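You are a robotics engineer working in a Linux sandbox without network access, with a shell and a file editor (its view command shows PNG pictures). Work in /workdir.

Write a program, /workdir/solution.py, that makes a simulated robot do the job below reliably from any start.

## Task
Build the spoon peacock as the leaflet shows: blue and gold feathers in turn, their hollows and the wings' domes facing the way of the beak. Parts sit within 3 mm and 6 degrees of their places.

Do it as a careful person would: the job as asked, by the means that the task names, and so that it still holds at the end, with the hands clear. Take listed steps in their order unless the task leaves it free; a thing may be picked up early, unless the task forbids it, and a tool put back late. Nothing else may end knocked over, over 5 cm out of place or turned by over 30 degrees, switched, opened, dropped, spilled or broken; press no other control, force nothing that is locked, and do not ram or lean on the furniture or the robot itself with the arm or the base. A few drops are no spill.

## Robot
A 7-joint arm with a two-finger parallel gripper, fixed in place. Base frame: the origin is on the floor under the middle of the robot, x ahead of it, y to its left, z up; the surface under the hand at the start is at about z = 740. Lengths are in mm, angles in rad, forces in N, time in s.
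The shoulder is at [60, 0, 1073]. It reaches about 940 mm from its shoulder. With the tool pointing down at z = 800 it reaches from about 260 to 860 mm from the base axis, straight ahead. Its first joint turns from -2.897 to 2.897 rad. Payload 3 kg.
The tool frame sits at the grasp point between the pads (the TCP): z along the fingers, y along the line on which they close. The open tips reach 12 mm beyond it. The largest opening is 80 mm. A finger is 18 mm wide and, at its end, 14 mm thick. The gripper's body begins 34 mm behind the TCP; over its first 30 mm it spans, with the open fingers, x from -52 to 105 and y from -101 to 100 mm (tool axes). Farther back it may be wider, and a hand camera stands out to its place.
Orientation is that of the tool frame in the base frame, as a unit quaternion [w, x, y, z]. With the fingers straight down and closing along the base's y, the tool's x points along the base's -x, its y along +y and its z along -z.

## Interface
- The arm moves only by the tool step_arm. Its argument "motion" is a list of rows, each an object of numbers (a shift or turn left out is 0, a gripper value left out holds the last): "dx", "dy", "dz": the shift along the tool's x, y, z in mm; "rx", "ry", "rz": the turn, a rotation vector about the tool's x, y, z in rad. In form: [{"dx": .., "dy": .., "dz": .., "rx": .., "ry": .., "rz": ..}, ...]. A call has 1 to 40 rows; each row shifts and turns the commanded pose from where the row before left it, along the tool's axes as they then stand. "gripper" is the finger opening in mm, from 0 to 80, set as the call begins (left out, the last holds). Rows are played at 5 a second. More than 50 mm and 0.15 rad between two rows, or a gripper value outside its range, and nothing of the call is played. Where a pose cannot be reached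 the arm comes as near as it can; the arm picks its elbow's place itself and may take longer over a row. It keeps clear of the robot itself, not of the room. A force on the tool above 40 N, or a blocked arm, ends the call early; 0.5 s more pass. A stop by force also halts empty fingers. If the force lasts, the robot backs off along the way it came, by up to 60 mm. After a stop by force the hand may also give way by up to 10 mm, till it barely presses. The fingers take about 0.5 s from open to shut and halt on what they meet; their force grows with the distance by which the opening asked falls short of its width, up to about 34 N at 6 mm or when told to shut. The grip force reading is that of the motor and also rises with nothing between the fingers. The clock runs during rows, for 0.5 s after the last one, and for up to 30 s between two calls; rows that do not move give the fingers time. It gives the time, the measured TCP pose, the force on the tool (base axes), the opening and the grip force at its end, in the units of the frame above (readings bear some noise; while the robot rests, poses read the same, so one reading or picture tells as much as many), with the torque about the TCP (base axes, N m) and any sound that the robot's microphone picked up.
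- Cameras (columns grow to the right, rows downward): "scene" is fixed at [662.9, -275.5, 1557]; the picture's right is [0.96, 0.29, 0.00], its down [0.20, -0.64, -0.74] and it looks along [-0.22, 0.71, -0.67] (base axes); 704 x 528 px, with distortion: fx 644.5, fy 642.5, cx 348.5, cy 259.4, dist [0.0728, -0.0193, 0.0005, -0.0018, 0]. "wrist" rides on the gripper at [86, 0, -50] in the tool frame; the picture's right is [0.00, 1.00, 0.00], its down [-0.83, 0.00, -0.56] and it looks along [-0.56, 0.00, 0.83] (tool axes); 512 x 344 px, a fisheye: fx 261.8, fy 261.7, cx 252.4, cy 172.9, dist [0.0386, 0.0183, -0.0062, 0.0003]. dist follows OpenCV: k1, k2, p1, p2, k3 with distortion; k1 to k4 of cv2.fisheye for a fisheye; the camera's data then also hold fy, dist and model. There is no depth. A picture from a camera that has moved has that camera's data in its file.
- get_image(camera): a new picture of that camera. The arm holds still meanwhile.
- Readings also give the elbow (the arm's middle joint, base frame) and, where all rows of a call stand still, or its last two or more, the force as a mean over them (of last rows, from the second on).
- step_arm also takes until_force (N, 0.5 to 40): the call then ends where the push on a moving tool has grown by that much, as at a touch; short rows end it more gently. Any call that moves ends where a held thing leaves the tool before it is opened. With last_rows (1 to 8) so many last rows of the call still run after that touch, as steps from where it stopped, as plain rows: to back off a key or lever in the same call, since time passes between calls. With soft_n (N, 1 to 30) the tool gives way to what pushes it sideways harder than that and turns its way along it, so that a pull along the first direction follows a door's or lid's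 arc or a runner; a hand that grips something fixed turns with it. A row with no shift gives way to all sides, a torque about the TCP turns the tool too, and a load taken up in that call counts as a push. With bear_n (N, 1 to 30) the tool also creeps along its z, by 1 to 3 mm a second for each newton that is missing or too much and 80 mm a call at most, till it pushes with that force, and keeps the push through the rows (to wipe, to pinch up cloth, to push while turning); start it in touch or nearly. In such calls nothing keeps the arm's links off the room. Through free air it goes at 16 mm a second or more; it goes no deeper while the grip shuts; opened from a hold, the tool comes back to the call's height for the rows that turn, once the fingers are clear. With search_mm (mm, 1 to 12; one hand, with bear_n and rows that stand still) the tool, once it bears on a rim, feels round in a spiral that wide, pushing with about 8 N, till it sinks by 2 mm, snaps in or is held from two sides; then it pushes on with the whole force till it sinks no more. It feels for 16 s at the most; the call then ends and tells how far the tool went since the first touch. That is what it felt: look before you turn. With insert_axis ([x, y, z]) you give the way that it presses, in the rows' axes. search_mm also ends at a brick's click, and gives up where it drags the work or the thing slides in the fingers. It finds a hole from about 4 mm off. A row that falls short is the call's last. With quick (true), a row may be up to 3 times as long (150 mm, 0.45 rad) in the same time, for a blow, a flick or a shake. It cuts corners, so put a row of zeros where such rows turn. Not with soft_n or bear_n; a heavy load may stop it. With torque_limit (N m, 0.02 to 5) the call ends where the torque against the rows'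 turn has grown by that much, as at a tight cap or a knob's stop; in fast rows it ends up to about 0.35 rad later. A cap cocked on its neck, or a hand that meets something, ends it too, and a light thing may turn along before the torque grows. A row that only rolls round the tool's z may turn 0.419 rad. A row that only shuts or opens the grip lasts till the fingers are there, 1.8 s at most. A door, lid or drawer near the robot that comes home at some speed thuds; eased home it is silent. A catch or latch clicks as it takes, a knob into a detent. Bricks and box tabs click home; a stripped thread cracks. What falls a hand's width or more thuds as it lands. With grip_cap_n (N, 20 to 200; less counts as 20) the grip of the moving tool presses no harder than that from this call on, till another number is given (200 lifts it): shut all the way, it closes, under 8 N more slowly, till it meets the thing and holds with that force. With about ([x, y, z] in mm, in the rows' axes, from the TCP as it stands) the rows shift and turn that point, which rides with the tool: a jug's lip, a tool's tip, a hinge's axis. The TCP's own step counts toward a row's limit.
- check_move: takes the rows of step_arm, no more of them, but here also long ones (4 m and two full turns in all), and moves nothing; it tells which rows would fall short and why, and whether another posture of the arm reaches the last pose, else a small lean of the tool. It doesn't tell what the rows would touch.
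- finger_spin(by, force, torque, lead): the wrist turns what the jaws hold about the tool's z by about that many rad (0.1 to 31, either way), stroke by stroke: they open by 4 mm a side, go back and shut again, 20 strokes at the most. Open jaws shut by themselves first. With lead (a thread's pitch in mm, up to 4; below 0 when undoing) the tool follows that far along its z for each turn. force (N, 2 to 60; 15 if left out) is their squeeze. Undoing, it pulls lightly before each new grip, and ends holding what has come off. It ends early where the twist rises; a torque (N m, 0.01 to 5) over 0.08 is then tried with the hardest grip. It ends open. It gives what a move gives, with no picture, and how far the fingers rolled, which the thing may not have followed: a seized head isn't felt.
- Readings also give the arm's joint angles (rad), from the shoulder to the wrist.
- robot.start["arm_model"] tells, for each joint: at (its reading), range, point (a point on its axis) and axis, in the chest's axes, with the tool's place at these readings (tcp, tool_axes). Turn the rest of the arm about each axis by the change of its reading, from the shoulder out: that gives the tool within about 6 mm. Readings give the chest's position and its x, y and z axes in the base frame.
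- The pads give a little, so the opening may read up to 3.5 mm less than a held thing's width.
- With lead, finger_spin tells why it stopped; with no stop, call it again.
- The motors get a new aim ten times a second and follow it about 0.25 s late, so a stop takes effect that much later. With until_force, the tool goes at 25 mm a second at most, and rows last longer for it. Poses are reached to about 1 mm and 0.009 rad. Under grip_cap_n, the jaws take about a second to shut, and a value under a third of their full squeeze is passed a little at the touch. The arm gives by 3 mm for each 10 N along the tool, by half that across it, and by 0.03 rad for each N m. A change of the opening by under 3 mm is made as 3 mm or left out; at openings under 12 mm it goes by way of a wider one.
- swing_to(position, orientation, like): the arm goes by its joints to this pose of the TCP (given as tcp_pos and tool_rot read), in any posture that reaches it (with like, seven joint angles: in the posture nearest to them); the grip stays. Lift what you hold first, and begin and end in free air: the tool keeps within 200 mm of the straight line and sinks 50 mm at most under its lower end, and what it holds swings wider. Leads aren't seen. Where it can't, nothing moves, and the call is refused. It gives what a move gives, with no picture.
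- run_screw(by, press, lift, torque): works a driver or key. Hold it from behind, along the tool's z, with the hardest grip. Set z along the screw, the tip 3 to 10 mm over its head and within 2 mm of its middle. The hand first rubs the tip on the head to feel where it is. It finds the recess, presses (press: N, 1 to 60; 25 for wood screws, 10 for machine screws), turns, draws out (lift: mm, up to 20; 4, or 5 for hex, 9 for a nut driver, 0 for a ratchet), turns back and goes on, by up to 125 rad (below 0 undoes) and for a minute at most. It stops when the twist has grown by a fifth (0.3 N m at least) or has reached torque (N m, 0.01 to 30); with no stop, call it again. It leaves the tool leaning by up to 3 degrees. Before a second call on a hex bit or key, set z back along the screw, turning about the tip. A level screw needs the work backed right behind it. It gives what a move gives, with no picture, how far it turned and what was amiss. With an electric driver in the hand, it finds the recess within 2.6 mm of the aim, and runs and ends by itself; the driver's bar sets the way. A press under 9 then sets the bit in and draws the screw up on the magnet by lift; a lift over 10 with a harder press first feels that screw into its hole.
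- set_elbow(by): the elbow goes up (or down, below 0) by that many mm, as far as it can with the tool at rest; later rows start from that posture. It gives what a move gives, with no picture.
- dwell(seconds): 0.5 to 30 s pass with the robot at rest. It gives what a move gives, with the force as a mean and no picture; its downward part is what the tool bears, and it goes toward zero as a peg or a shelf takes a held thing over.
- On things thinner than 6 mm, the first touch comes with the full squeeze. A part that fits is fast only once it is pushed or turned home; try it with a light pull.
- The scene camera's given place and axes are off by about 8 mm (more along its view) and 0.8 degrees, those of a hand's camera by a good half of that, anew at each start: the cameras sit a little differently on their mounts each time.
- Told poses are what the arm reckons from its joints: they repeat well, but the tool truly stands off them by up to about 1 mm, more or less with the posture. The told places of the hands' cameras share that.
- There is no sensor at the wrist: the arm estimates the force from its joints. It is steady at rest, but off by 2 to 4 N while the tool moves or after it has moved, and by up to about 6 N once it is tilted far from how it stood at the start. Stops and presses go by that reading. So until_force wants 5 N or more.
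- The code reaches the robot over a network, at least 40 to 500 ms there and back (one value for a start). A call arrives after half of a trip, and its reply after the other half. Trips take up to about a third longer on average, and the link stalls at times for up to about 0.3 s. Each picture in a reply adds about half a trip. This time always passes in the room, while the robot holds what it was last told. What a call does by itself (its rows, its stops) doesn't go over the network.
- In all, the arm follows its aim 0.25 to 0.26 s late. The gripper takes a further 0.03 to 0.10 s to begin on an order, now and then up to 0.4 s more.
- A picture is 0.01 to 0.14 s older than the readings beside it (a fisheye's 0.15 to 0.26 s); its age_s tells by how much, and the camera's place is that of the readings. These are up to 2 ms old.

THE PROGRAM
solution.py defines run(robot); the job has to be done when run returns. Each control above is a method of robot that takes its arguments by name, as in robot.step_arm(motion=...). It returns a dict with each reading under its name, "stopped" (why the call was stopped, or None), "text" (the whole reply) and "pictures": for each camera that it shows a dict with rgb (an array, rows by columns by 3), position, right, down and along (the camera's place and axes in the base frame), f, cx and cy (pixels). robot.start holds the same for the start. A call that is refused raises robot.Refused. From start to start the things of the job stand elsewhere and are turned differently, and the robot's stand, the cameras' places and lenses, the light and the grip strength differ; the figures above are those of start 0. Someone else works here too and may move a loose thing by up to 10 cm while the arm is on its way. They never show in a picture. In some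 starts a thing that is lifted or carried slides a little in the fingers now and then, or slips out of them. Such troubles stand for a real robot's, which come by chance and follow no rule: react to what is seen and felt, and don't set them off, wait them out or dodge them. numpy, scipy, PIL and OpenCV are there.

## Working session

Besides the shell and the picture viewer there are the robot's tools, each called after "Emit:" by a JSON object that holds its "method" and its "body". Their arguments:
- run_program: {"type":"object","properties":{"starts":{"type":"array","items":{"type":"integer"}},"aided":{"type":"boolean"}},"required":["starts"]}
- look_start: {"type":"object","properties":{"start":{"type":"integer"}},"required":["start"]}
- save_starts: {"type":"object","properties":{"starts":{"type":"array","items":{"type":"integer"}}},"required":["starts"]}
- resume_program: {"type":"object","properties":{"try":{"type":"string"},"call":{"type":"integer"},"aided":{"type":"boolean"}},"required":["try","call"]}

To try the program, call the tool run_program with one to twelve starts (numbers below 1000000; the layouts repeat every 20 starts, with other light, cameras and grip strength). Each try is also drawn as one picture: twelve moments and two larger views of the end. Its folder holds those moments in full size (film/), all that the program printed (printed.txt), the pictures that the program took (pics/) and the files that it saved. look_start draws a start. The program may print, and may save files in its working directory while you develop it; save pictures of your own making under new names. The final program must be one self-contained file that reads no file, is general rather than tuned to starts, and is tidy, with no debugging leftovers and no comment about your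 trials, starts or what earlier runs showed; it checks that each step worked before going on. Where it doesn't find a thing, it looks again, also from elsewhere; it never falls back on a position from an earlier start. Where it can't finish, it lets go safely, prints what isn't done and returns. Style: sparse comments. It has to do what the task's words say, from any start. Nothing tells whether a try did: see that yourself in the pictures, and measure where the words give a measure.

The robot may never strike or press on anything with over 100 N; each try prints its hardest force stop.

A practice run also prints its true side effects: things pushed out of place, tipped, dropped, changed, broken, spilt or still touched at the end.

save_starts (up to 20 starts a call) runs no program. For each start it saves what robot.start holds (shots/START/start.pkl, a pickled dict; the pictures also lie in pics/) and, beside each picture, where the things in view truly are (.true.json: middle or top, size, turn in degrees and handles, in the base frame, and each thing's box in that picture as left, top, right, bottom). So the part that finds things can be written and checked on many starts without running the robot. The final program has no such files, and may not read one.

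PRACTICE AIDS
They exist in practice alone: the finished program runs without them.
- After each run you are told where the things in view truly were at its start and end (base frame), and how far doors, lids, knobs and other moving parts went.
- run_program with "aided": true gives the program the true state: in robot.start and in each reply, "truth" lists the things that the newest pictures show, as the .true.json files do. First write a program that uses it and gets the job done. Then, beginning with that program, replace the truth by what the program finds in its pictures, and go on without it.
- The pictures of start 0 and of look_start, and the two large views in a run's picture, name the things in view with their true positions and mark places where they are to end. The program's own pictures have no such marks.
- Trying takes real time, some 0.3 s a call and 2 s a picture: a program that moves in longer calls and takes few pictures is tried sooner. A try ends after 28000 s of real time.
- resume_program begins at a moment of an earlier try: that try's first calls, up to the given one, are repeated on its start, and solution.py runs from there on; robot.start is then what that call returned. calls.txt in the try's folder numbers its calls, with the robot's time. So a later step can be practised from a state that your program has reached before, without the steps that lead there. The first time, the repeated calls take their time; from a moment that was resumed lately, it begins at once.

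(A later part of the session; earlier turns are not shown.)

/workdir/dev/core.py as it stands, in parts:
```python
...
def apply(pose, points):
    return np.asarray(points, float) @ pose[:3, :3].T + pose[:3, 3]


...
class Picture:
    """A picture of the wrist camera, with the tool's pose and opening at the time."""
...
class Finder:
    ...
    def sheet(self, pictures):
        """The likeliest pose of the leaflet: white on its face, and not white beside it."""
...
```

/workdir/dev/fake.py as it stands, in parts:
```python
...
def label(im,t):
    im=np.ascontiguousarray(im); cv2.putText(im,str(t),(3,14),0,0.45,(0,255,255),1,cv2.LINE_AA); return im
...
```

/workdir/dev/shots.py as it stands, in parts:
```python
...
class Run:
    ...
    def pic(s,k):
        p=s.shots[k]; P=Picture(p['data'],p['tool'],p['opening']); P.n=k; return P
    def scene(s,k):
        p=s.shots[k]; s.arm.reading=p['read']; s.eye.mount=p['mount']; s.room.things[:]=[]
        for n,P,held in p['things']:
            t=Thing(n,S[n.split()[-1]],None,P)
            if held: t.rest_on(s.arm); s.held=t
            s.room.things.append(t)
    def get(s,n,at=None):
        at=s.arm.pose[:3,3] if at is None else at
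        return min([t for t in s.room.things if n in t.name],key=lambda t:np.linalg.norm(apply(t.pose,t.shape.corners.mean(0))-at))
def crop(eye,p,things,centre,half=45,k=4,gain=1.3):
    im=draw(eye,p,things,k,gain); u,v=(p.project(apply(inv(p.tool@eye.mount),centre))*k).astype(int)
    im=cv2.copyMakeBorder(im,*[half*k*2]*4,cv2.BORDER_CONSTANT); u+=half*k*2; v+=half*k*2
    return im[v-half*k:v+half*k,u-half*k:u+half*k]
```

```bash
cd /workdir; sed -n '/plan tube/,/Traceback/p' runs/021_start31/log.txt | grep -v creep | cut -c7-200 | grep -v "^ c[0-9]* *\(take\|plan\|study\|inspect\)"
```

```text
 c341    grip 1 to plinth [-12. -16.  28.   0.   0.   0.]
 c343    fit [117] block 0.85 [ 0.2 -0.5  0.2 -0.  -0.   0. ] tube 0.70 [-0.1  0.1  0.1  0.1 -0.1  0. ]
 c345    fit [117, 118] block 0.85 [ 0.1  0.4  0.  -0.  -0.  -0.1] tube 0.72 [-0.1 -0.  -0.1  0.1 -0.2 -0. ]
 c352    open 11.2 err [-1.2  0.  -0.3  0.  -0.3 -0. ] q [ 0.5  0.5 -0.3  2.3  0.8  0.3 -1.2] F [0.  2.2 1.1]
 c354    fit [119] block 0.84 [-0.2 -0.1 -0.1  0.  -0.  -0. ]
 c360    fit ['c'] tube 0.63 [ 0.   0.8  0.2  0.6 -0.  -0. ]
 c360    fit ['c'] tube 0.63 [ 0.   0.9  0.3  1.7 -0.  -0. ]
 c360    truth [-70.8 215.1 219.3] off [ 0.4 -0.6  0.2] tilt 10 vs 9.4 open 11.2 vs grip [-1.7 -0.  -0.4  0.  -0.9  0. ]
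 c360 insert tube 
 c362    fit [123] plinth 0.71 [-0.2 -0.3 -0.   0.  -0.  -0. ]
 c362      at [-0.9 -0.9 82.4 -0.2  0.3 -0. ] F [-1.9 -0.2  0.9]
 c364    fit [123, 124] plinth 0.70 [ 0.   0.1 -0.1  0.  -0.1  0. ]
 c371    fit [125] plinth 0.63 [ 0.1 -0.1 -0.1  0.1 -0.   0. ]
 c371      at [ 0.2  0.3 45.9 -0.2  0.4 -0.4] F [-2.1  2.6  1.7]
 c373    fit [126] plinth 0.60 [-0.3  0.2  0.2  0.1 -0.  -0. ]
 c373      at [ 0.3  0.5 36.1 -0.4  0.4 -0.5] F [-1.6  1.4  2.2]
 c374    True [-0.5 -0.8 38.7 -0.4  0.7 -1.1] q [ 1.1  0.4 -0.4  2.4  0.3  0.3  0. ] F [ 3.3 -0.5 -1.6]
 c380    fit [127, 128] plinth 0.71 [-0.1 -0.8 -0.3 -0.  -0.   0.1] tube 0.67 [-0.  -0.   0.9  0.2  0.  -0. ]
 c380    [-0.  -0.1  0.9  0.2  0.  -0. ] truth [-12.1 -15.9  46.4] off [-0.1  0.2  0.5] tilt 0 vs 0.5
 c380    grip 1 to plinth [ 12. -16.  28.   0.   0.   0.]
 c382    fit [129] block 0.85 [ 0.1  0.3 -0.2 -0.  -0.  -0. ] tube 0.65 [-0.   0.   0.   0.1 -0.  -0. ]
 c384    fit [129, 130] block 0.82 [-0.1  0.1  0.1 -0.   0.   0. ] tube 0.67 [-0.  -0.  -0.   0.1 -0.1  0. ]
 c391    open 11.2 err [-1.9  0.   0.3  0.  -0.   0. ] q [ 0.7  0.6 -0.5  2.2  0.9  0.4 -1.3] F [-1.1  2.9  0. ]
 c393    fit [131] block 0.87 [-0.1 -0.3  0.1  0.  -0.   0. ]
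 c399    fit ['c'] tube 0.62 [-0.   0.6  0.1  0.5  0.  -0. ]
 c399    fit ['c'] tube 0.62 [-0.   0.7  0.2  1.4  0.   0. ]
 c399    truth [-69.  217.5 219.2] off [ 0.1 -0.6  0.4] tilt 10 vs 9.7 open 11.2 vs grip [-2.3  0.   0.2 -0.  -0.5  0. ]
 c399 insert tube 
 c401    fit [135] plinth 0.68 [-0.5 -0.5  0.3 -0.   0.  -0.2]
 c401      at [-0.8 -0.1 82.1  0.   0.3 -0.2] F [-0.3  0.9  0.3]
 c403    fit [135, 136] plinth 0.67 [ 0.1 -0.1  0.2  0.   0.  -0.1]
 c409    fit [137] plinth 0.68 [ 0.2  0.1 -0.1  0.   0.  -0. ]
 c409      at [-0.   0.5 46.   0.1  0.2 -0.6] F [-0.4  3.4  2.1]
 c411    fit [138] plinth 0.60 [-0.2 -0.7  0.1  0.1 -0.  -0.2]
 c411      at [ 0.   0.7 35.2 -0.1  0.2 -0.3] F [-1.   2.3  1.9]
 c412    True [-0.8  0.  37.3 -0.1  0.2 -0.9] q [ 1.3  0.4 -0.6  2.4  0.6  0.3 -0.2] F [ 3.3 -0.4  0.4]
 c418    fit [139, 140] plinth 0.68 [-1.1 -0.2  0.  -0.   0.  -0.1] tube 0.58 [ 0.1  0.1  0.6  0.2  0.1 -0. ]
 c418    [ 0.2  0.   0.6  0.2  0.1 -0. ] truth [ 12.3 -16.1  46. ] off [ 0.2 -0.1  0.4] tilt 0 vs 0.6
 c418    grip 2 to plinth [  0. -16.  62.   0.   0.   0.]
 c420    fit [141] block 0.84 [ 0.  -0.3 -0.   0.   0.   0.1] body 0.58 [-0.2  0.1  0.1  0.5  0.1  0.1]
 c422    fit [141, 142] block 0.86 [-0.1  0.1  0.1  0.  -0.   0. ] body 0.56 [-0.3  0.1  0.2  0.3  0.2  0.1]
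 c429    open 12.4 err [-0.6  0.   0.1 -0.  -0.3  0. ] q [ 1.4  0.5 -0.9  2.4  0.9  0.5 -1.1] F [-0.7  0.3  1.6]
 c431    fit [143] block 0.86 [-0.   0.2 -0.2  0.   0.  -0. ]
 c437    fit ['c'] body 0.64 [ 0.7  0.3 -0.  -0.  -0.6 -0.4]
 c437    fit ['c'] body 0.64 [ 0.7  0.3 -0.2 -0.2 -0.6 -0.4]
 c437    truth [-62.2 159.3 227. ] off [ 0.1 -0.6  0. ] tilt 5 vs 4.9 open 12.4 vs grip [-0.9  0.2  0.1  0.6 -0.2  0.3]
 c437 insert body 
 c439    fit [147] plinth 0.62 [ 0.6 -0.1 -0.1 -0.   0.   0. ]
 c439      at [-2.4 -1.5 48.6 -0.1  0.2 -0.3] F [-1.2 -0.6  0.6]
 c441    fit [147, 148] plinth 0.62 [-0.  -0.2 -0.1 -0.   0.  -0. ]
 c447    fit [149] plinth 0.67 [-0.2 -0.3  0.1 -0.   0.   0. ]
 c447      at [ 0.   0.6 11.2 -0.1  0.2 -0.2] F [0.3 0.9 2.1]
 c449    fit [150] plinth 0.71 [ 0.1 -0.1  0.1 -0.   0.  -0.2]
 c449      at [ 0.2  0.9  1.2 -0.1  0.1 -0.2] F [-0.9 -2.8 12.8]
 c450    True [-1.5 -0.4  3.6 -0.3  0.4 -0.9] q [ 1.9  0.5 -1.1  2.4  0.8  0.6 -0.3] F [ 0.9  0.3 -1.7]
 c456    fit [151, 152] plinth 0.70 [-1.8 -0.7 -0.1 -0.1  0.  -0.7] body 0.56 [-0.1 -0.1  1.  -0.8  0.1  0.2]
 c456    [-0.1  0.   1.  -0.8  0.1  0.2] truth [ -0.1 -15.2  98.1] off [0.  0.3 0.1] tilt 0 vs 0.6
 c456    grip 0 to body [16.3 12.1 50.5  0.  45.   0. ]
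 c459    fit [153] block 0.83 [ 0.1  0.2 -0.2  0.  -0.   0.1] wing 0.69 [ 0.1 -0.1 -0.1 -0.6  0.  -0.1]
 c461    fit [153, 154] block 0.79 [-0.2  0.1  0.   0.  -0.  -0. ] wing 0.67 [ 0.1 -0.1  0.1 -0.3  0.1  0. ]
 c468    open 34.4 err [-0.8  0.   0.4 -0.   0.1  0. ] q [ 1.3  0.5 -1.   2.6  2.1  0.7 -2.3] F [-1.2  2.1  1.1]
 c470    fit [155] block 0.68 [ 0.2 -0.1  0.1  0.  -0.  -0.1]
 c476    fit ['c'] wing 0.78 [ 1.2 -0.8  0.5 -0.7 -1.5 -0.4]
 c476    fit ['c'] wing 0.80 [ 1.2 -1.3  0.7 -1.6 -1.5 -0.3]
 c476    truth [-73.7 222.5 243.1] off [ 0.  -0.4 -0.3] tilt 15 vs 16.1 open 34.4 vs grip [-1.   0.4 -0.1  1.5  0.8 -0.4]
 c476 insert wing 
 c478    fit [159] plinth 0.67 [-2.1  0.5 -0.2 -0.   0.   0.1] body 0.46 [ 0.1  0.1 -0.1 -0.4  0.9  0. ]
 c478      at [-3.4 -2.3 46.1  0.4 -0.8 -0.4] F [ 0.2  0.  -2.1]
 c480    fit [159, 160] plinth 0.66 [ 2.4 -0.4  0.2 -0.   0.  -0.2] body 0.54 [ 0.3  0.1  0.3  0.4 -0.4  0. ]
 c487    fit [161] plinth 0.72 [0.4 0.3 0.  0.  0.  0. ] body 0.58 [ 0.2 -0.   0.2  0.2 -0.5  0.1]
 c487      at [-0.1 -0.8 10.2  0.3  0.3 -0.3] F [-2.1  0.8 -1.6]
 c489    fit [162] plinth 0.74 [ 0.1 -0.1  0.1  0.  -0.   0. ] body 0.55 [-0.  -0.1  0.3 -0.2 -0.4  0.2]
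 c489      at [ 0.2 -0.4  1.2  0.8  0.1 -0.2] F [ 0.6 -0.7  2.9]
 c490    True [-2.2 -1.   1.5  1.1  0.1 -0.6] q [ 0.6  0.2 -0.2  2.4  1.8  0.7 -1.4] F [ 0.   0.9 -3. ]
 c496    fit [163, 164] plinth 0.71 [-0.3  0.1 -0.1  0.  -0.   0. ] body 0.47 [-0.   0.3 -0.   0.8 -0.1 -0.5] wing 0.51 [-0.5  0.3  1.4  3.4  3.6  0. ]
 c496    [ 0.  -0.2  1.4  3.4  3.6  0. ] truth [ 47.2  -8.9 141.2] off [ 0.2  0.6 -0.5] tilt 50 vs 48.8
 c496    grip 0 to body [-16.3  12.1  50.5   0.  -45.    0. ]
 c498    fit [165] block 0.82 [ 0.3  0.5 -0.1 -0.  -0.   0. ] wing 0.71 [ 0.2 -0.2  0.1 -0.9 -2.  -0.3]
 c500    fit [165, 166] block 0.78 [-0.1 -0.2  0.   0.  -0.  -0. ] wing 0.70 [ 0.2 -0.2  0.3 -0.2 -1.9 -0.4]
 c504    open 34.1 err [-0.   0.   1.1 -0.  -0.2 -0. ] q [ 0.6  0.2 -0.2  2.6  2.3  0.3 -2.6] F [-0.7  1.   0.7]
 c506    fit [167] block 0.76 [-0.1  0.4 -0.3  0.  -0.1  0. ]
 c512    fit ['c'] wing 0.79 [ 0.7 -0.7  0.3 -0.7 -1.   0. ]
 c512    fit ['c'] wing 0.81 [ 0.6 -1.3  0.5 -1.7 -1.   0.1]
 c512    truth [-73.3 221.8 242.1] off [ 0.5 -0.7 -0.9] tilt 14 vs 15.9 open 34.1 vs grip [-0.3  0.4  0.9  0.9  0.6 -0.5]
 c512 insert wing 
 c514    fit [171] plinth 0.70 [-0.1  0.2 -0.  -0.  -0.  -0. ] body 0.55 [-0.3  0.3  0.1  0.7  0.  -0.5]
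 c514      at [ 0.9 -0.7 47.5 -0.4  0.1 -0.2] F [1.2 2.4 2.7]
 c516    fit [171, 172] plinth 0.69 [-0.1 -0.4  0.2 -0.  -0.   0.1] body 0.58 [-0.5  0.2  0.2  0.5  0.1 -0.7]
 c523    fit [173] plinth 0.70 [-0.5 -0.3  0.1 -0.  -0.  -0. ] body 0.59 [-0.2  0.2  0.1  0.3  0.1 -0.5]
 c523      at [ 0.4  0.1 10.5 -0.2  0.  -0.3] F [1.9 0.7 4.2]
 c525    fit [174] plinth 0.72 [ 0.4 -0.1  0.   0.  -0.   0. ] body 0.60 [ 0.1  0.1  0.1 -0.1  0.2 -0.3]
 c525      at [-0.5 -0.1  0.8  0.  -0.  -0.8] F [1.2 1.4 7.1]
 c526    True [-0.2 -0.9  3.6 -0.4  0.4 -1. ] q [ 1.   0.3 -0.   2.2 -1.2  0.9  1.3] F [ 1.9 -0.2  1.9]
 c532    fit [175, 176] plinth 0.72 [ 0.2  0.6 -0.1  0.  -0.   0. ] body 0.46 [ 0.1  0.1  0.1  0.8 -0.1  0.2] wing 0.59 [ 0.5  0.4  0.7  2.8 -4.7 -0.9]
 c532    [-0.1 -0.   0.6  2.8 -4.7 -0.9] truth [-47.4  -8.9 141. ] off [0.3 0.3 0. ] tilt 50 vs 49.7
 c532    grip 5 to rack [-50. -40.   4.   0.   0. 180.]
 c535    fit [177] neck 0.56 [ 0.1 -0.8  0.8 -0.1 -0.   0. ]
 c537    fit [177, 178] neck 0.41 [-0.1  0.5 -0.3 -0.  -0.   0. ]
 c544    open 5.6 err [ 1.3  0.   0.2  0.  -0.1  0. ] q [ 0.1  0.8 -0.3  1.9  1.4  1.   0.8] F [ 0.3  1.9 -1.3]
 c551    fit ['c'] neck 0.52 [-1.6  1.7 -1.   0.6  0.8  0.1]
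 c551    fit ['c'] neck 0.51 [-1.9  1.7 -1.   0.6  1.3  0.2]
 c551    truth [-56.7 202.6 252.1] off [ 0.4 -0.2 -0.3] tilt 29 vs 28.2 open 5.6 vs grip [ 2.1  0.6  0.8 -0.5  0.8  0.3]
 c551 insert neck 
 c553    fit [182] rack 0.85 [-0.6  0.4  0.3  0.   0.   0.5]
 c555    fit [182, 183] rack 0.86 [ 0.5 -0.3  0.2  0.  -0.  -0.3]
 c563    fit [184] rack 0.86 [-0.3 -0.1 -0.1 -0.  -0.  -0.2]
 c565    fit [185] rack 0.85 [-0.1 -0.1  0.1  0.  -0.  -0. ]
 c566    True [ 3.1  0.1  4.   0.9 -0.6 -0.8] q [ 0.6  0.5  0.6  2.1  1.4  0.3 -2.2] F [-0.6  0.4 -2.6]
 c572    fit [186, 187] rack 0.89 [-1.9 -0.  -0.3 -0.   0.  -0.5] neck 0.42 [-0.2  0.8  0.3  4.1  0.7 -1.2]
 c572    [-0.1  0.3  0.3  4.1  0.7 -1.2] truth [-293.6  -78.1   55.2] off [ 1.  -0.2 -0. ] tilt 3 vs 4.1
 c572    grip 1 to body [  0.  -21.9  53.    0.    0.    0. ]
 c575    fit [188] rack 0.88 [-0.5 -0.5  0.1  0.  -0.  -0.1] neck 0.43 [ 0.2  0.1 -0.1  1.  -0.4 -0.3]
 c577    fit [188, 189] rack 0.86 [ 0.2  0.4 -0.  -0.   0.   0.1] neck 0.42 [ 0.1 -0.2  0.1 -0.8 -0.2 -1.1]
 c583    open 11.8 err [ 0.1  0.   1.3 -0.   0.4 -0. ] q [ 0.7  0.7  0.5  1.7 -0.1  1.1 -2.3] F [-2.6  1.3  3.4]
 c585    fit [190] rack 0.86 [ 0.1  0.1  0.3 -0.  -0.   0. ]
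 c592    fit ['c'] neck 0.47 [ 0.4 -0.4  0.5 -0.1 -0.2  0.3]
 c592    fit ['c'] neck 0.46 [ 0.4  0.  -0.  -2.  -0.3 -0.1]
 c592    truth [-66.4 185.  209.2] off [ 0.3 -0.6 -0.8] tilt 6 vs 5.9 open 11.8 vs grip [ 0.2 -0.1  0.8  0.1  0.5 -0.3]
 c592 insert neck 
 c594    fit [194] plinth 0.75 [ 0.  -0.3 -0.2  0.   0.   0.2] body 0.55 [ 0.1  0.1  0.   0.3 -0.1 -0. ]
 c594      at [-1.7 -1.9 47.5  0.2  0.2 -0.3] F [-2.1  0.6  2.1]
 c596    fit [194, 195] plinth 0.71 [ 0.1 -0.1 -0.3  0.   0.  -0.1] body 0.56 [ 0.1  0.2 -0.   0.1 -0.1  0. ]
 c600    fit [196] plinth 0.67 [-0.2  0.1  0.2 -0.   0.  -0. ] body 0.58 [ 0.1 -0.   0.1 -1.  -0.  -0.1]
 c600      at [-0.1 -1.   9.7  1.2  0.1 -0.1] F [-0.9 -1.4 -0.5]
 c602    fit [197] plinth 0.64 [ 0.   0.1  0.1 -0.   0.   0.1] body 0.57 [ 0.  -0.1  0.1 -0.6 -0.  -0.6]
 c602      at [-0.3 -0.4 -0.7  0.8  0.1  0.2] F [-0.5 -0.9  6.6]
 c603    True [-1.3 -1.5  1.   0.6  0.3 -0.4] q [ 0.8 -0.  -0.1  2.6 -0.3  0.3  0.5] F [1.7 0.3 0.3]
 c609    fit [198, 199] plinth 0.63 [ 0.7  0.1 -0.   0.  -0.  -0.2] body 0.49 [-0.   0.2  0.1  0.7 -0.3 -0.7] neck 0.41 [-0.2  0.4 -0.2  2.4  0.2  1. ]
 c609    [-0.1  0.1 -0.2  2.4  0.2  1. ] truth [  0.  -51.4 166.4] off [ 0.5  0.1 -0. ] tilt 2 vs 2.6
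 c609    grip 0 to neck [ 0. -4. 87.  0.  0.  0.]
 c612    fit [200] block 0.79 [-0.2 -0.6  0.3  0.   0.1 -0. ] crest 0.60 [ 0.   0.1  0.  -1.  -0.1 -0. ]
 c614    fit [200, 201] block 0.82 [ 0.  -0.   0.1  0.   0.1  0. ] crest 0.66 [ 0.1  0.2  0.  -0.8 -0.2  0.2]
 c621 Traceback (most recent call last):
```

```bash
cd /workdir; grep creep runs/021_start31/log.txt | cut -c1-120 | awk 'NR%2==1'; cd dev; python - <<'E'
from shots import *
r=Run('021_start31')
print(r.shots[150]['read'])
E
sed -n '/plan crest/,$p' ../runs/021_start31/log.txt | head -8 | cut -c1-200
```

```text
  79.8 c43    creep [-0.  -0.   0.1] [ 0.6 -0.5 -0.1] [-0.3 -0.3  0. ]
 132.0 c77    creep [ 0.5  0.6 -0.2] [0.4 0.5 0.2] [-0.2 -0.3 -0.7] [-0.1 -0.3 -0.3]
 184.3 c114    creep [-0.6 -0.3 -0.4] [-0.7 -0.1 -0.2] [-0.7 -0.1 -0.2] [ 0.7 -0.4 -0.2] [ 0.4 -0.  -0.1] [ 0.4  0.3 -0.
 235.5 c149    creep [0.8 0.8 0.4] [ 0.5  0.8 -0.2] [ 0.2 -0.  -0.4]
 286.1 c183    creep [-0.6  0.   1. ] [0.3 0.5 0.5] [-0.2 -0.2  0.3]
 338.1 c219    creep [ 1.  -0.4 -0.9] [ 0.6 -0.6 -0.3] [ 0.6 -0.5 -0.1] [ 0.8 -0.4  0.2] [ 0.1 -0.4 -0.5] [-0.5  0.   0.
 393.0 c255    creep [ 1.4 -1.3  0.8] [ 0.5 -0.5  0.3] [ 0.6 -0.6  0.4] [ 0.6 -0.6  0.3] [-0.2  0.1  0.6]
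 444.7 c291    creep [ 0.4 -1.7  2.4] [ 0.3 -0.5  0.7] [ 0.4 -0.5  0.9] [-0.4 -0.1  0.4]
 500.5 c330    creep [-0.9 -1.   2.9] [-0.3 -1.   1.1] [-0.7 -0.5  0.3] [0.1 0.2 0. ]
 555.3 c369    creep [-1.5 -1.7  2.8] [-0.  -0.7  1.5] [-0.2 -0.7  0.5] [-0.3 -0.7  0.5] [0.3 0.3 0.4]
 603.5 c407    creep [-0.4 -1.8  2.7] [-0.2 -1.1  1.3] [ 0.3 -0.2  1.4] [ 0.2 -0.   0.3]
 651.8 c445    creep [-1.1 -2.2  2.7] [-0.5 -0.7  1.4] [-0.1 -0.9  0.3] [-0.1  0.   0.2]
 703.5 c485    creep [-0.9 -3.1  1.1] [-0.4 -1.8  0.1] [ 0.2 -0.6  0. ] [ 0.2 -0.7  0.2] [-0.1 -0.1 -0.5]
 751.9 c521    creep [0.7 1.4 2.9] [ 0.5 -0.3  1.7] [0.7 0.5 0.9] [ 0.1 -0.5  0.1] [ 0.1 -0.4  0.1]
 811.9 c561    creep [ 4.3 -0.9  1.2] [ 2.  -0.5 -0.2] [ 1.1 -0.7  0.9] [ 1.1 -0.8  0.9] [1.  0.1 0.6] [1.  0.1 0.6]
 866.5 c598    creep [-0.7 -1.8  2.8] [ 0.4 -0.   0.9]
{'stopped': None, 'text': "time: 655.1\ntcp_pos: [447.4, 329.8, 868.1]\ntool_rot: [0.041, -0.235, 0.971, 0.016]\nforce: [-3.0, -0.5, 12.8]\nmoment: [-0.49, -0.08, -0.21]\nopening: 12.4\ngrasp_force: 39.2\njoint angles: [1.834, 0.475, -1.061, 2.377, 0.785, 0.569, -0.314]\nelbow: [82.8, 193.0, 1336.0]\njoints allow a turn about the tool's z of: [2.618, -3.84]\nchest position: [-0.2, -0.2, 1073.1]\nchest axes: [[1.0, 0.0, 0.0003], [0.0, 1.0, 0.0002], [-0.0003, -0.0002, 1.0]]", 'time': 655.1, 'tcp_pos': [447.4, 329.8, 868.1], 'tool_rot': [0.041, -0.235, 0.971, 0.016], 'force': [-3.0, -0.5, 12.8], 'moment': [-0.49, -0.08, -0.21], 'opening': 12.4, 'grasp_force': 39.2, 'joint angles': [1.834, 0.475, -1.061, 2.377, 0.785, 0.569, -0.314], 'elbow': [82.8, 193.0, 1336.0], "joints allow a turn about the tool's z of": [2.618, -3.84], 'chest position': [-0.2, -0.2, 1073.1], 'chest axes': [[1.0, 0.0, 0.0003], [0.0, 1.0, 0.0002], [-0.0003, -0.0002, 1.0]], 'truth': [{'name':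 'peacock plinth', 'centre': [482.0, 348.0, 780.0], 'size': [140.0, 110.0, 80.0], 'yaw': -63.0, 'tilt': 0, 'foot_top_z': [740.0, 820.0]}, {'name': 'tail fan', 'centre': [516.0, 365.0, 821.0], 'size': [97.0, 15.0, 82.0], 'yaw': -62.0, 'tilt': 1, 'foot_top_z': [779.0, 863.0]}, {'name': 'blue feather', 'centre': [479.0, 440.0, 867.0], 'size': [28.0, 7.0, 136.0], 'yaw': -63.0, 'tilt': 57, 'foot_top_z': [817.0, 916.0]}, {'name': 'gold feather', 'centre': [489.0, 420.0, 890.0], 'size': [28.0, 7.0, 136.0], 'yaw': -63.0, 'tilt': 39, 'foot_top_z': [828.0, 952.0]}, {'name': 'blue feather', 'centre': [503.0, 396.0, 905.0], 'size': [28.0, 7.0, 136.0], 'yaw': -62.0, 'tilt': 21, 'foot_top_z': [836.0, 973.0]}, {'name': 'gold feather', 'centre': [521.0, 365.0, 910.0], 'size': [28.0, 7.0, 136.0], 'yaw': -62.0, 'tilt': 3, 'foot_top_z': [842.0, 978.0]}, {'name': 'blue feather', 'centre': [534.0, 333.0, 903.0], 'size': [28.0, 7.0, 136.0], 'yaw': -62.0, 'tilt': 23, 'foot_top_z': [835.0, 971.0]}, {'name': 'gold feather', 'centre': [548.0, 309.0, 887.0], 'size': [28.0, 7.0, 136.0], 'yaw': -62.0, 'tilt': 41, 'foot_top_z': [827.0, 948.0]}, {'name': 'blue feather', 'centre': [557.0, 290.0, 864.0], 'size': [28.0, 7.0, 136.0], 'yaw': -62.0, 'tilt': 59, 'foot_top_z': [816.0, 911.0]}, {'name': 'leg tube', 'centre': [462.0, 351.0, 785.0], 'size': [12.0, 12.0, 34.0], 'yaw': -66.0, 'tilt': 0, 'foot_top_z': [768.0, 802.0]}, {'name': 'leg tube', 'centre': [473.0, 330.0, 785.0], 'size': [12.0, 12.0, 34.0], 'yaw': -63.0, 'tilt': 0, 'foot_top_z': [768.0, 802.0]}, {'name': 'peacock body', 'centre': [468.0, 341.0, 837.0], 'size': [66.0, 70.0, 70.0], 'yaw': -63.0, 'tilt': 0, 'foot_top_z': [802.0, 872.0]}, {'name': 'wing', 'centre': [447.0, 123.0, 785.0], 'size': [36.0, 9.0, 82.0], 'yaw': -45.0, 'tilt': 3, 'foot_top_z':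 [744.0, 826.0]}, {'name': 'wing', 'centre': [486.0, 84.0, 785.0], 'size': [36.0, 9.0, 82.0], 'yaw': -45.0, 'tilt': 3, 'foot_top_z': [744.0, 826.0]}, {'name': 'peacock neck', 'centre': [682.0, 23.0, 747.0], 'size': [16.0, 36.0, 102.0], 'yaw': 177.0, 'tilt': 88, 'foot_top_z': [736.0, 759.0]}, {'name': 'crest', 'centre': [525.0, 52.0, 769.0], 'size': [27.0, 5.0, 50.0], 'yaw': -45.0, 'tilt': 0, 'foot_top_z': [744.0, 794.0]}]}
 879.4 c609 plan crest
 879.4 c609    grip 0 to neck [ 0. -4. 87.  0.  0.  0.]
 879.4 c609 take crest 
 883.8 c612    fit [200] block 0.79 [-0.2 -0.6  0.3  0.   0.1 -0. ] crest 0.60 [ 0.   0.1  0.  -1.  -0.1 -0. ]
 885.7 c614    fit [200, 201] block 0.82 [ 0.  -0.   0.1  0.   0.1  0. ] crest 0.66 [ 0.1  0.2  0.  -0.8 -0.2  0.2]
 892.8 c620    creep [ 3.8 -2.7  1. ] [ 1.7 -1.8  0.4] [ 1.6 -1.8  0.5] [ 1.6 -1.8  0.5] [ 2.1 -1.1  0.3] [ 2.1 -1.1  0.3]
 894.2 c621 Traceback (most recent call last):
  File "solution.py", line 1395, in guarded
```

```bash
cd /workdir; for n in 40 46 50 43; do echo == $n; sed -n '1,/Traceback/p' runs/021_start$n/log.txt | cut -c1-200 | tail -n 22; done; for n in 42 48; do echo == $n;  sed -n '1,/Traceback/p' runs/021_start$n/log.txt | cut -c1-200 | tail -n 5; done
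```

```text
== 40
   0.0 c0 survey
  28.9 c15 calibrate
  68.8 c31 find_neck 
  68.8 c31    fit [] neck 0.00 [ 0. -0. -0.  0. -0.  0.]
  78.8 c35    fit [15, 16] neck 0.40 [ 0.1  0.4  2.3 -1.3 -0.1  0.1]
  85.0 c39    fit [17, 18] neck 0.24 [  0.6 -11.4  -6.3  -7.2  -0.6   0.3]
  85.0 c39 Traceback (most recent call last):
== 46
   0.0 c0 survey
  29.9 c15 calibrate
  68.1 c31 find_neck 
  68.1 c31 Traceback (most recent call last):
== 50
   0.0 c0 survey
  22.2 c15 calibrate
  52.8 c31 find_neck 
  52.8 c31 Traceback (most recent call last):
== 43
  25.2 c15 calibrate
  60.2 c31 find_neck 
  68.6 c35    fit [15, 16] neck 0.47 [ 0.1 -1.1  1.  -3.8 -0.3  0.2]
  68.6 c35    truth [-152.7  -51.6    8.2] off [ 0.1  0.9 -0.4] tilt 88 vs 87.5
  68.6 c35 set_plinth
  68.6 c35 take plinth 
  74.7 c38    fit [17] plinth 0.74 [ 0.1  0.1 -0.1  0.  -0.  -0.1]
  76.8 c40    fit [17, 18] plinth 0.71 [-0.  -0.  -0.1 -0.  -0.  -0. ]
  80.7 c42    creep [-0.5 -0.1 -0.6] [ 0.4 -0.1 -0.8]
  82.2 c43    open 29.9 err [ 0.3  0.  -0.9  0.  -0.1  0. ] q [ 0.2  0.6  0.4  2.  -0.4  0.6 -0.3] F [-1.5  0.8  0.3]
  93.5 c48    [538.5 323.4 738.9   0.    0.  -67. ]
  93.5 c48 study plinth
 104.5 c52    fit [19, 20] plinth 0.67 [-0.4 -1.1 -0.  -0.   0.   0.1]
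 104.5 c52     truth [ 0.5  0.4 41.1] off [0.5 0.4 1.1] tilt 0 vs 0.0
 104.5 c52 take neck 
 110.3 c55    fit [21] neck 0.42 [-0.   0.2  0.3  0.3  0.  -0. ]
 112.3 c57    fit [21, 22] neck 0.45 [ 0.  -0.1  0.2 -0.1 -0.   0. ]
 116.1 c59    creep [-0.8 -0.6 -0.5] [ 0.3 -0.5 -0.2]
 117.7 c60    open 6.0 err [ 0.2  0.  -0.  -0.  -0.1  0. ] q [ 0.1  0.9  0.3  1.6 -0.4  0.7 -0.5] F [ 0.8 -0.3  2.4]
 133.1 c65 study neck
 143.4 c69    fit [23, 24] neck 0.35 [ 0.1 -0.3  0.7 -0.4 -0.   0. ]
 143.4 c69 Traceback (most recent call last):
== 42
 411.5 c227    creep [-0.8 -1.1 -1.2] [-0.1 -0.1  0. ]
 413.2 c228    open 6.3 err [-0.2  0.   0.1  0.  -0.2  0. ] q [ 0.2  0.5  0.2  2.1  0.3  0.4 -1.2] F [ 3.8 -0.8  2.4]
 415.6 c230    fit [81] rack 0.85 [-0.  -0.1  0.2 -0.  -0.   0. ]
 415.6 c230 inspect blue feather
 415.6 c230 Traceback (most recent call last):
== 48
 403.6 c207    fit ['c'] blue feather 0.69 [-0.   0.2 -0.1  0.2  0.  -0.4]
 403.6 c207    fit ['c'] blue feather 0.71 [-0.2  0.2 -0.6  0.2 -0.1 -0.5]
 403.6 c207    truth [-126.4  132.7  205.6] off [ 0.4 -0.1  0.9] tilt 31 vs 30.4 open 6.3 vs grip [-0.1  0.2 -0.3  0.1 -0.1  0.5]
 403.6 c207 insert blue feather 
 403.6 c207 Traceback (most recent call last):
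```

```bash
cd /workdir/dev; cat >> shots.py <<'E'
def comp(r,k,n=3):
    d=dict(r.shots[k]['data']); d['rgb']=np.max([r.shots[k+i]['data']['rgb'] for i in range(n)],axis=0); return Picture(d,r.shots[k]['tool'],r.shots[k]['opening'])
E
cat > t19.py <<'E'
from shots import *
r=Run('021_start31'); ims=[]
for k,k2 in ((179,182),(191,194)):
    r.scene(k2); P=comp(r,k); t=r.held; r.room.things[:]=[t]
    ims.append(label(crop(r.eye,P,[t],apply(t.pose,(0,-5,68)),105,3,1.),k))
for k,k2 in ((177,177),(178,178),(198,200),(199,200)):
    r.scene(k2); P=r.pic(k); t=r.get('neck')
    ims.append(label(crop(r.eye,P,[t],apply(t.pose,(0,-5,55)),105,3,1.3),k))
sheet(ims,3,'/workdir/v/a.png')
E
python t19.py
```

```text
Traceback (most recent call last):
  File "/workdir/dev/t19.py", line 9, in <module>
    sheet(ims,3,'/workdir/v/a.png')
    ~~~~~^^^^^^^^^^^^^^^^^^^^^^^^^^
  File "/workdir/dev/fake.py", line 37, in sheet
    cv2.imwrite(path,np.vstack([np.hstack(ims[k:k+cols]) for k in range(0,len(ims),cols)]))
                                ~~~~~~~~~^^^^^^^^^^^^^^^
ValueError: all the input array dimensions except for the concatenation axis must match exactly, but along dimension 0, the array at index 0 has size 0 and the array at index 2 has size 630
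```

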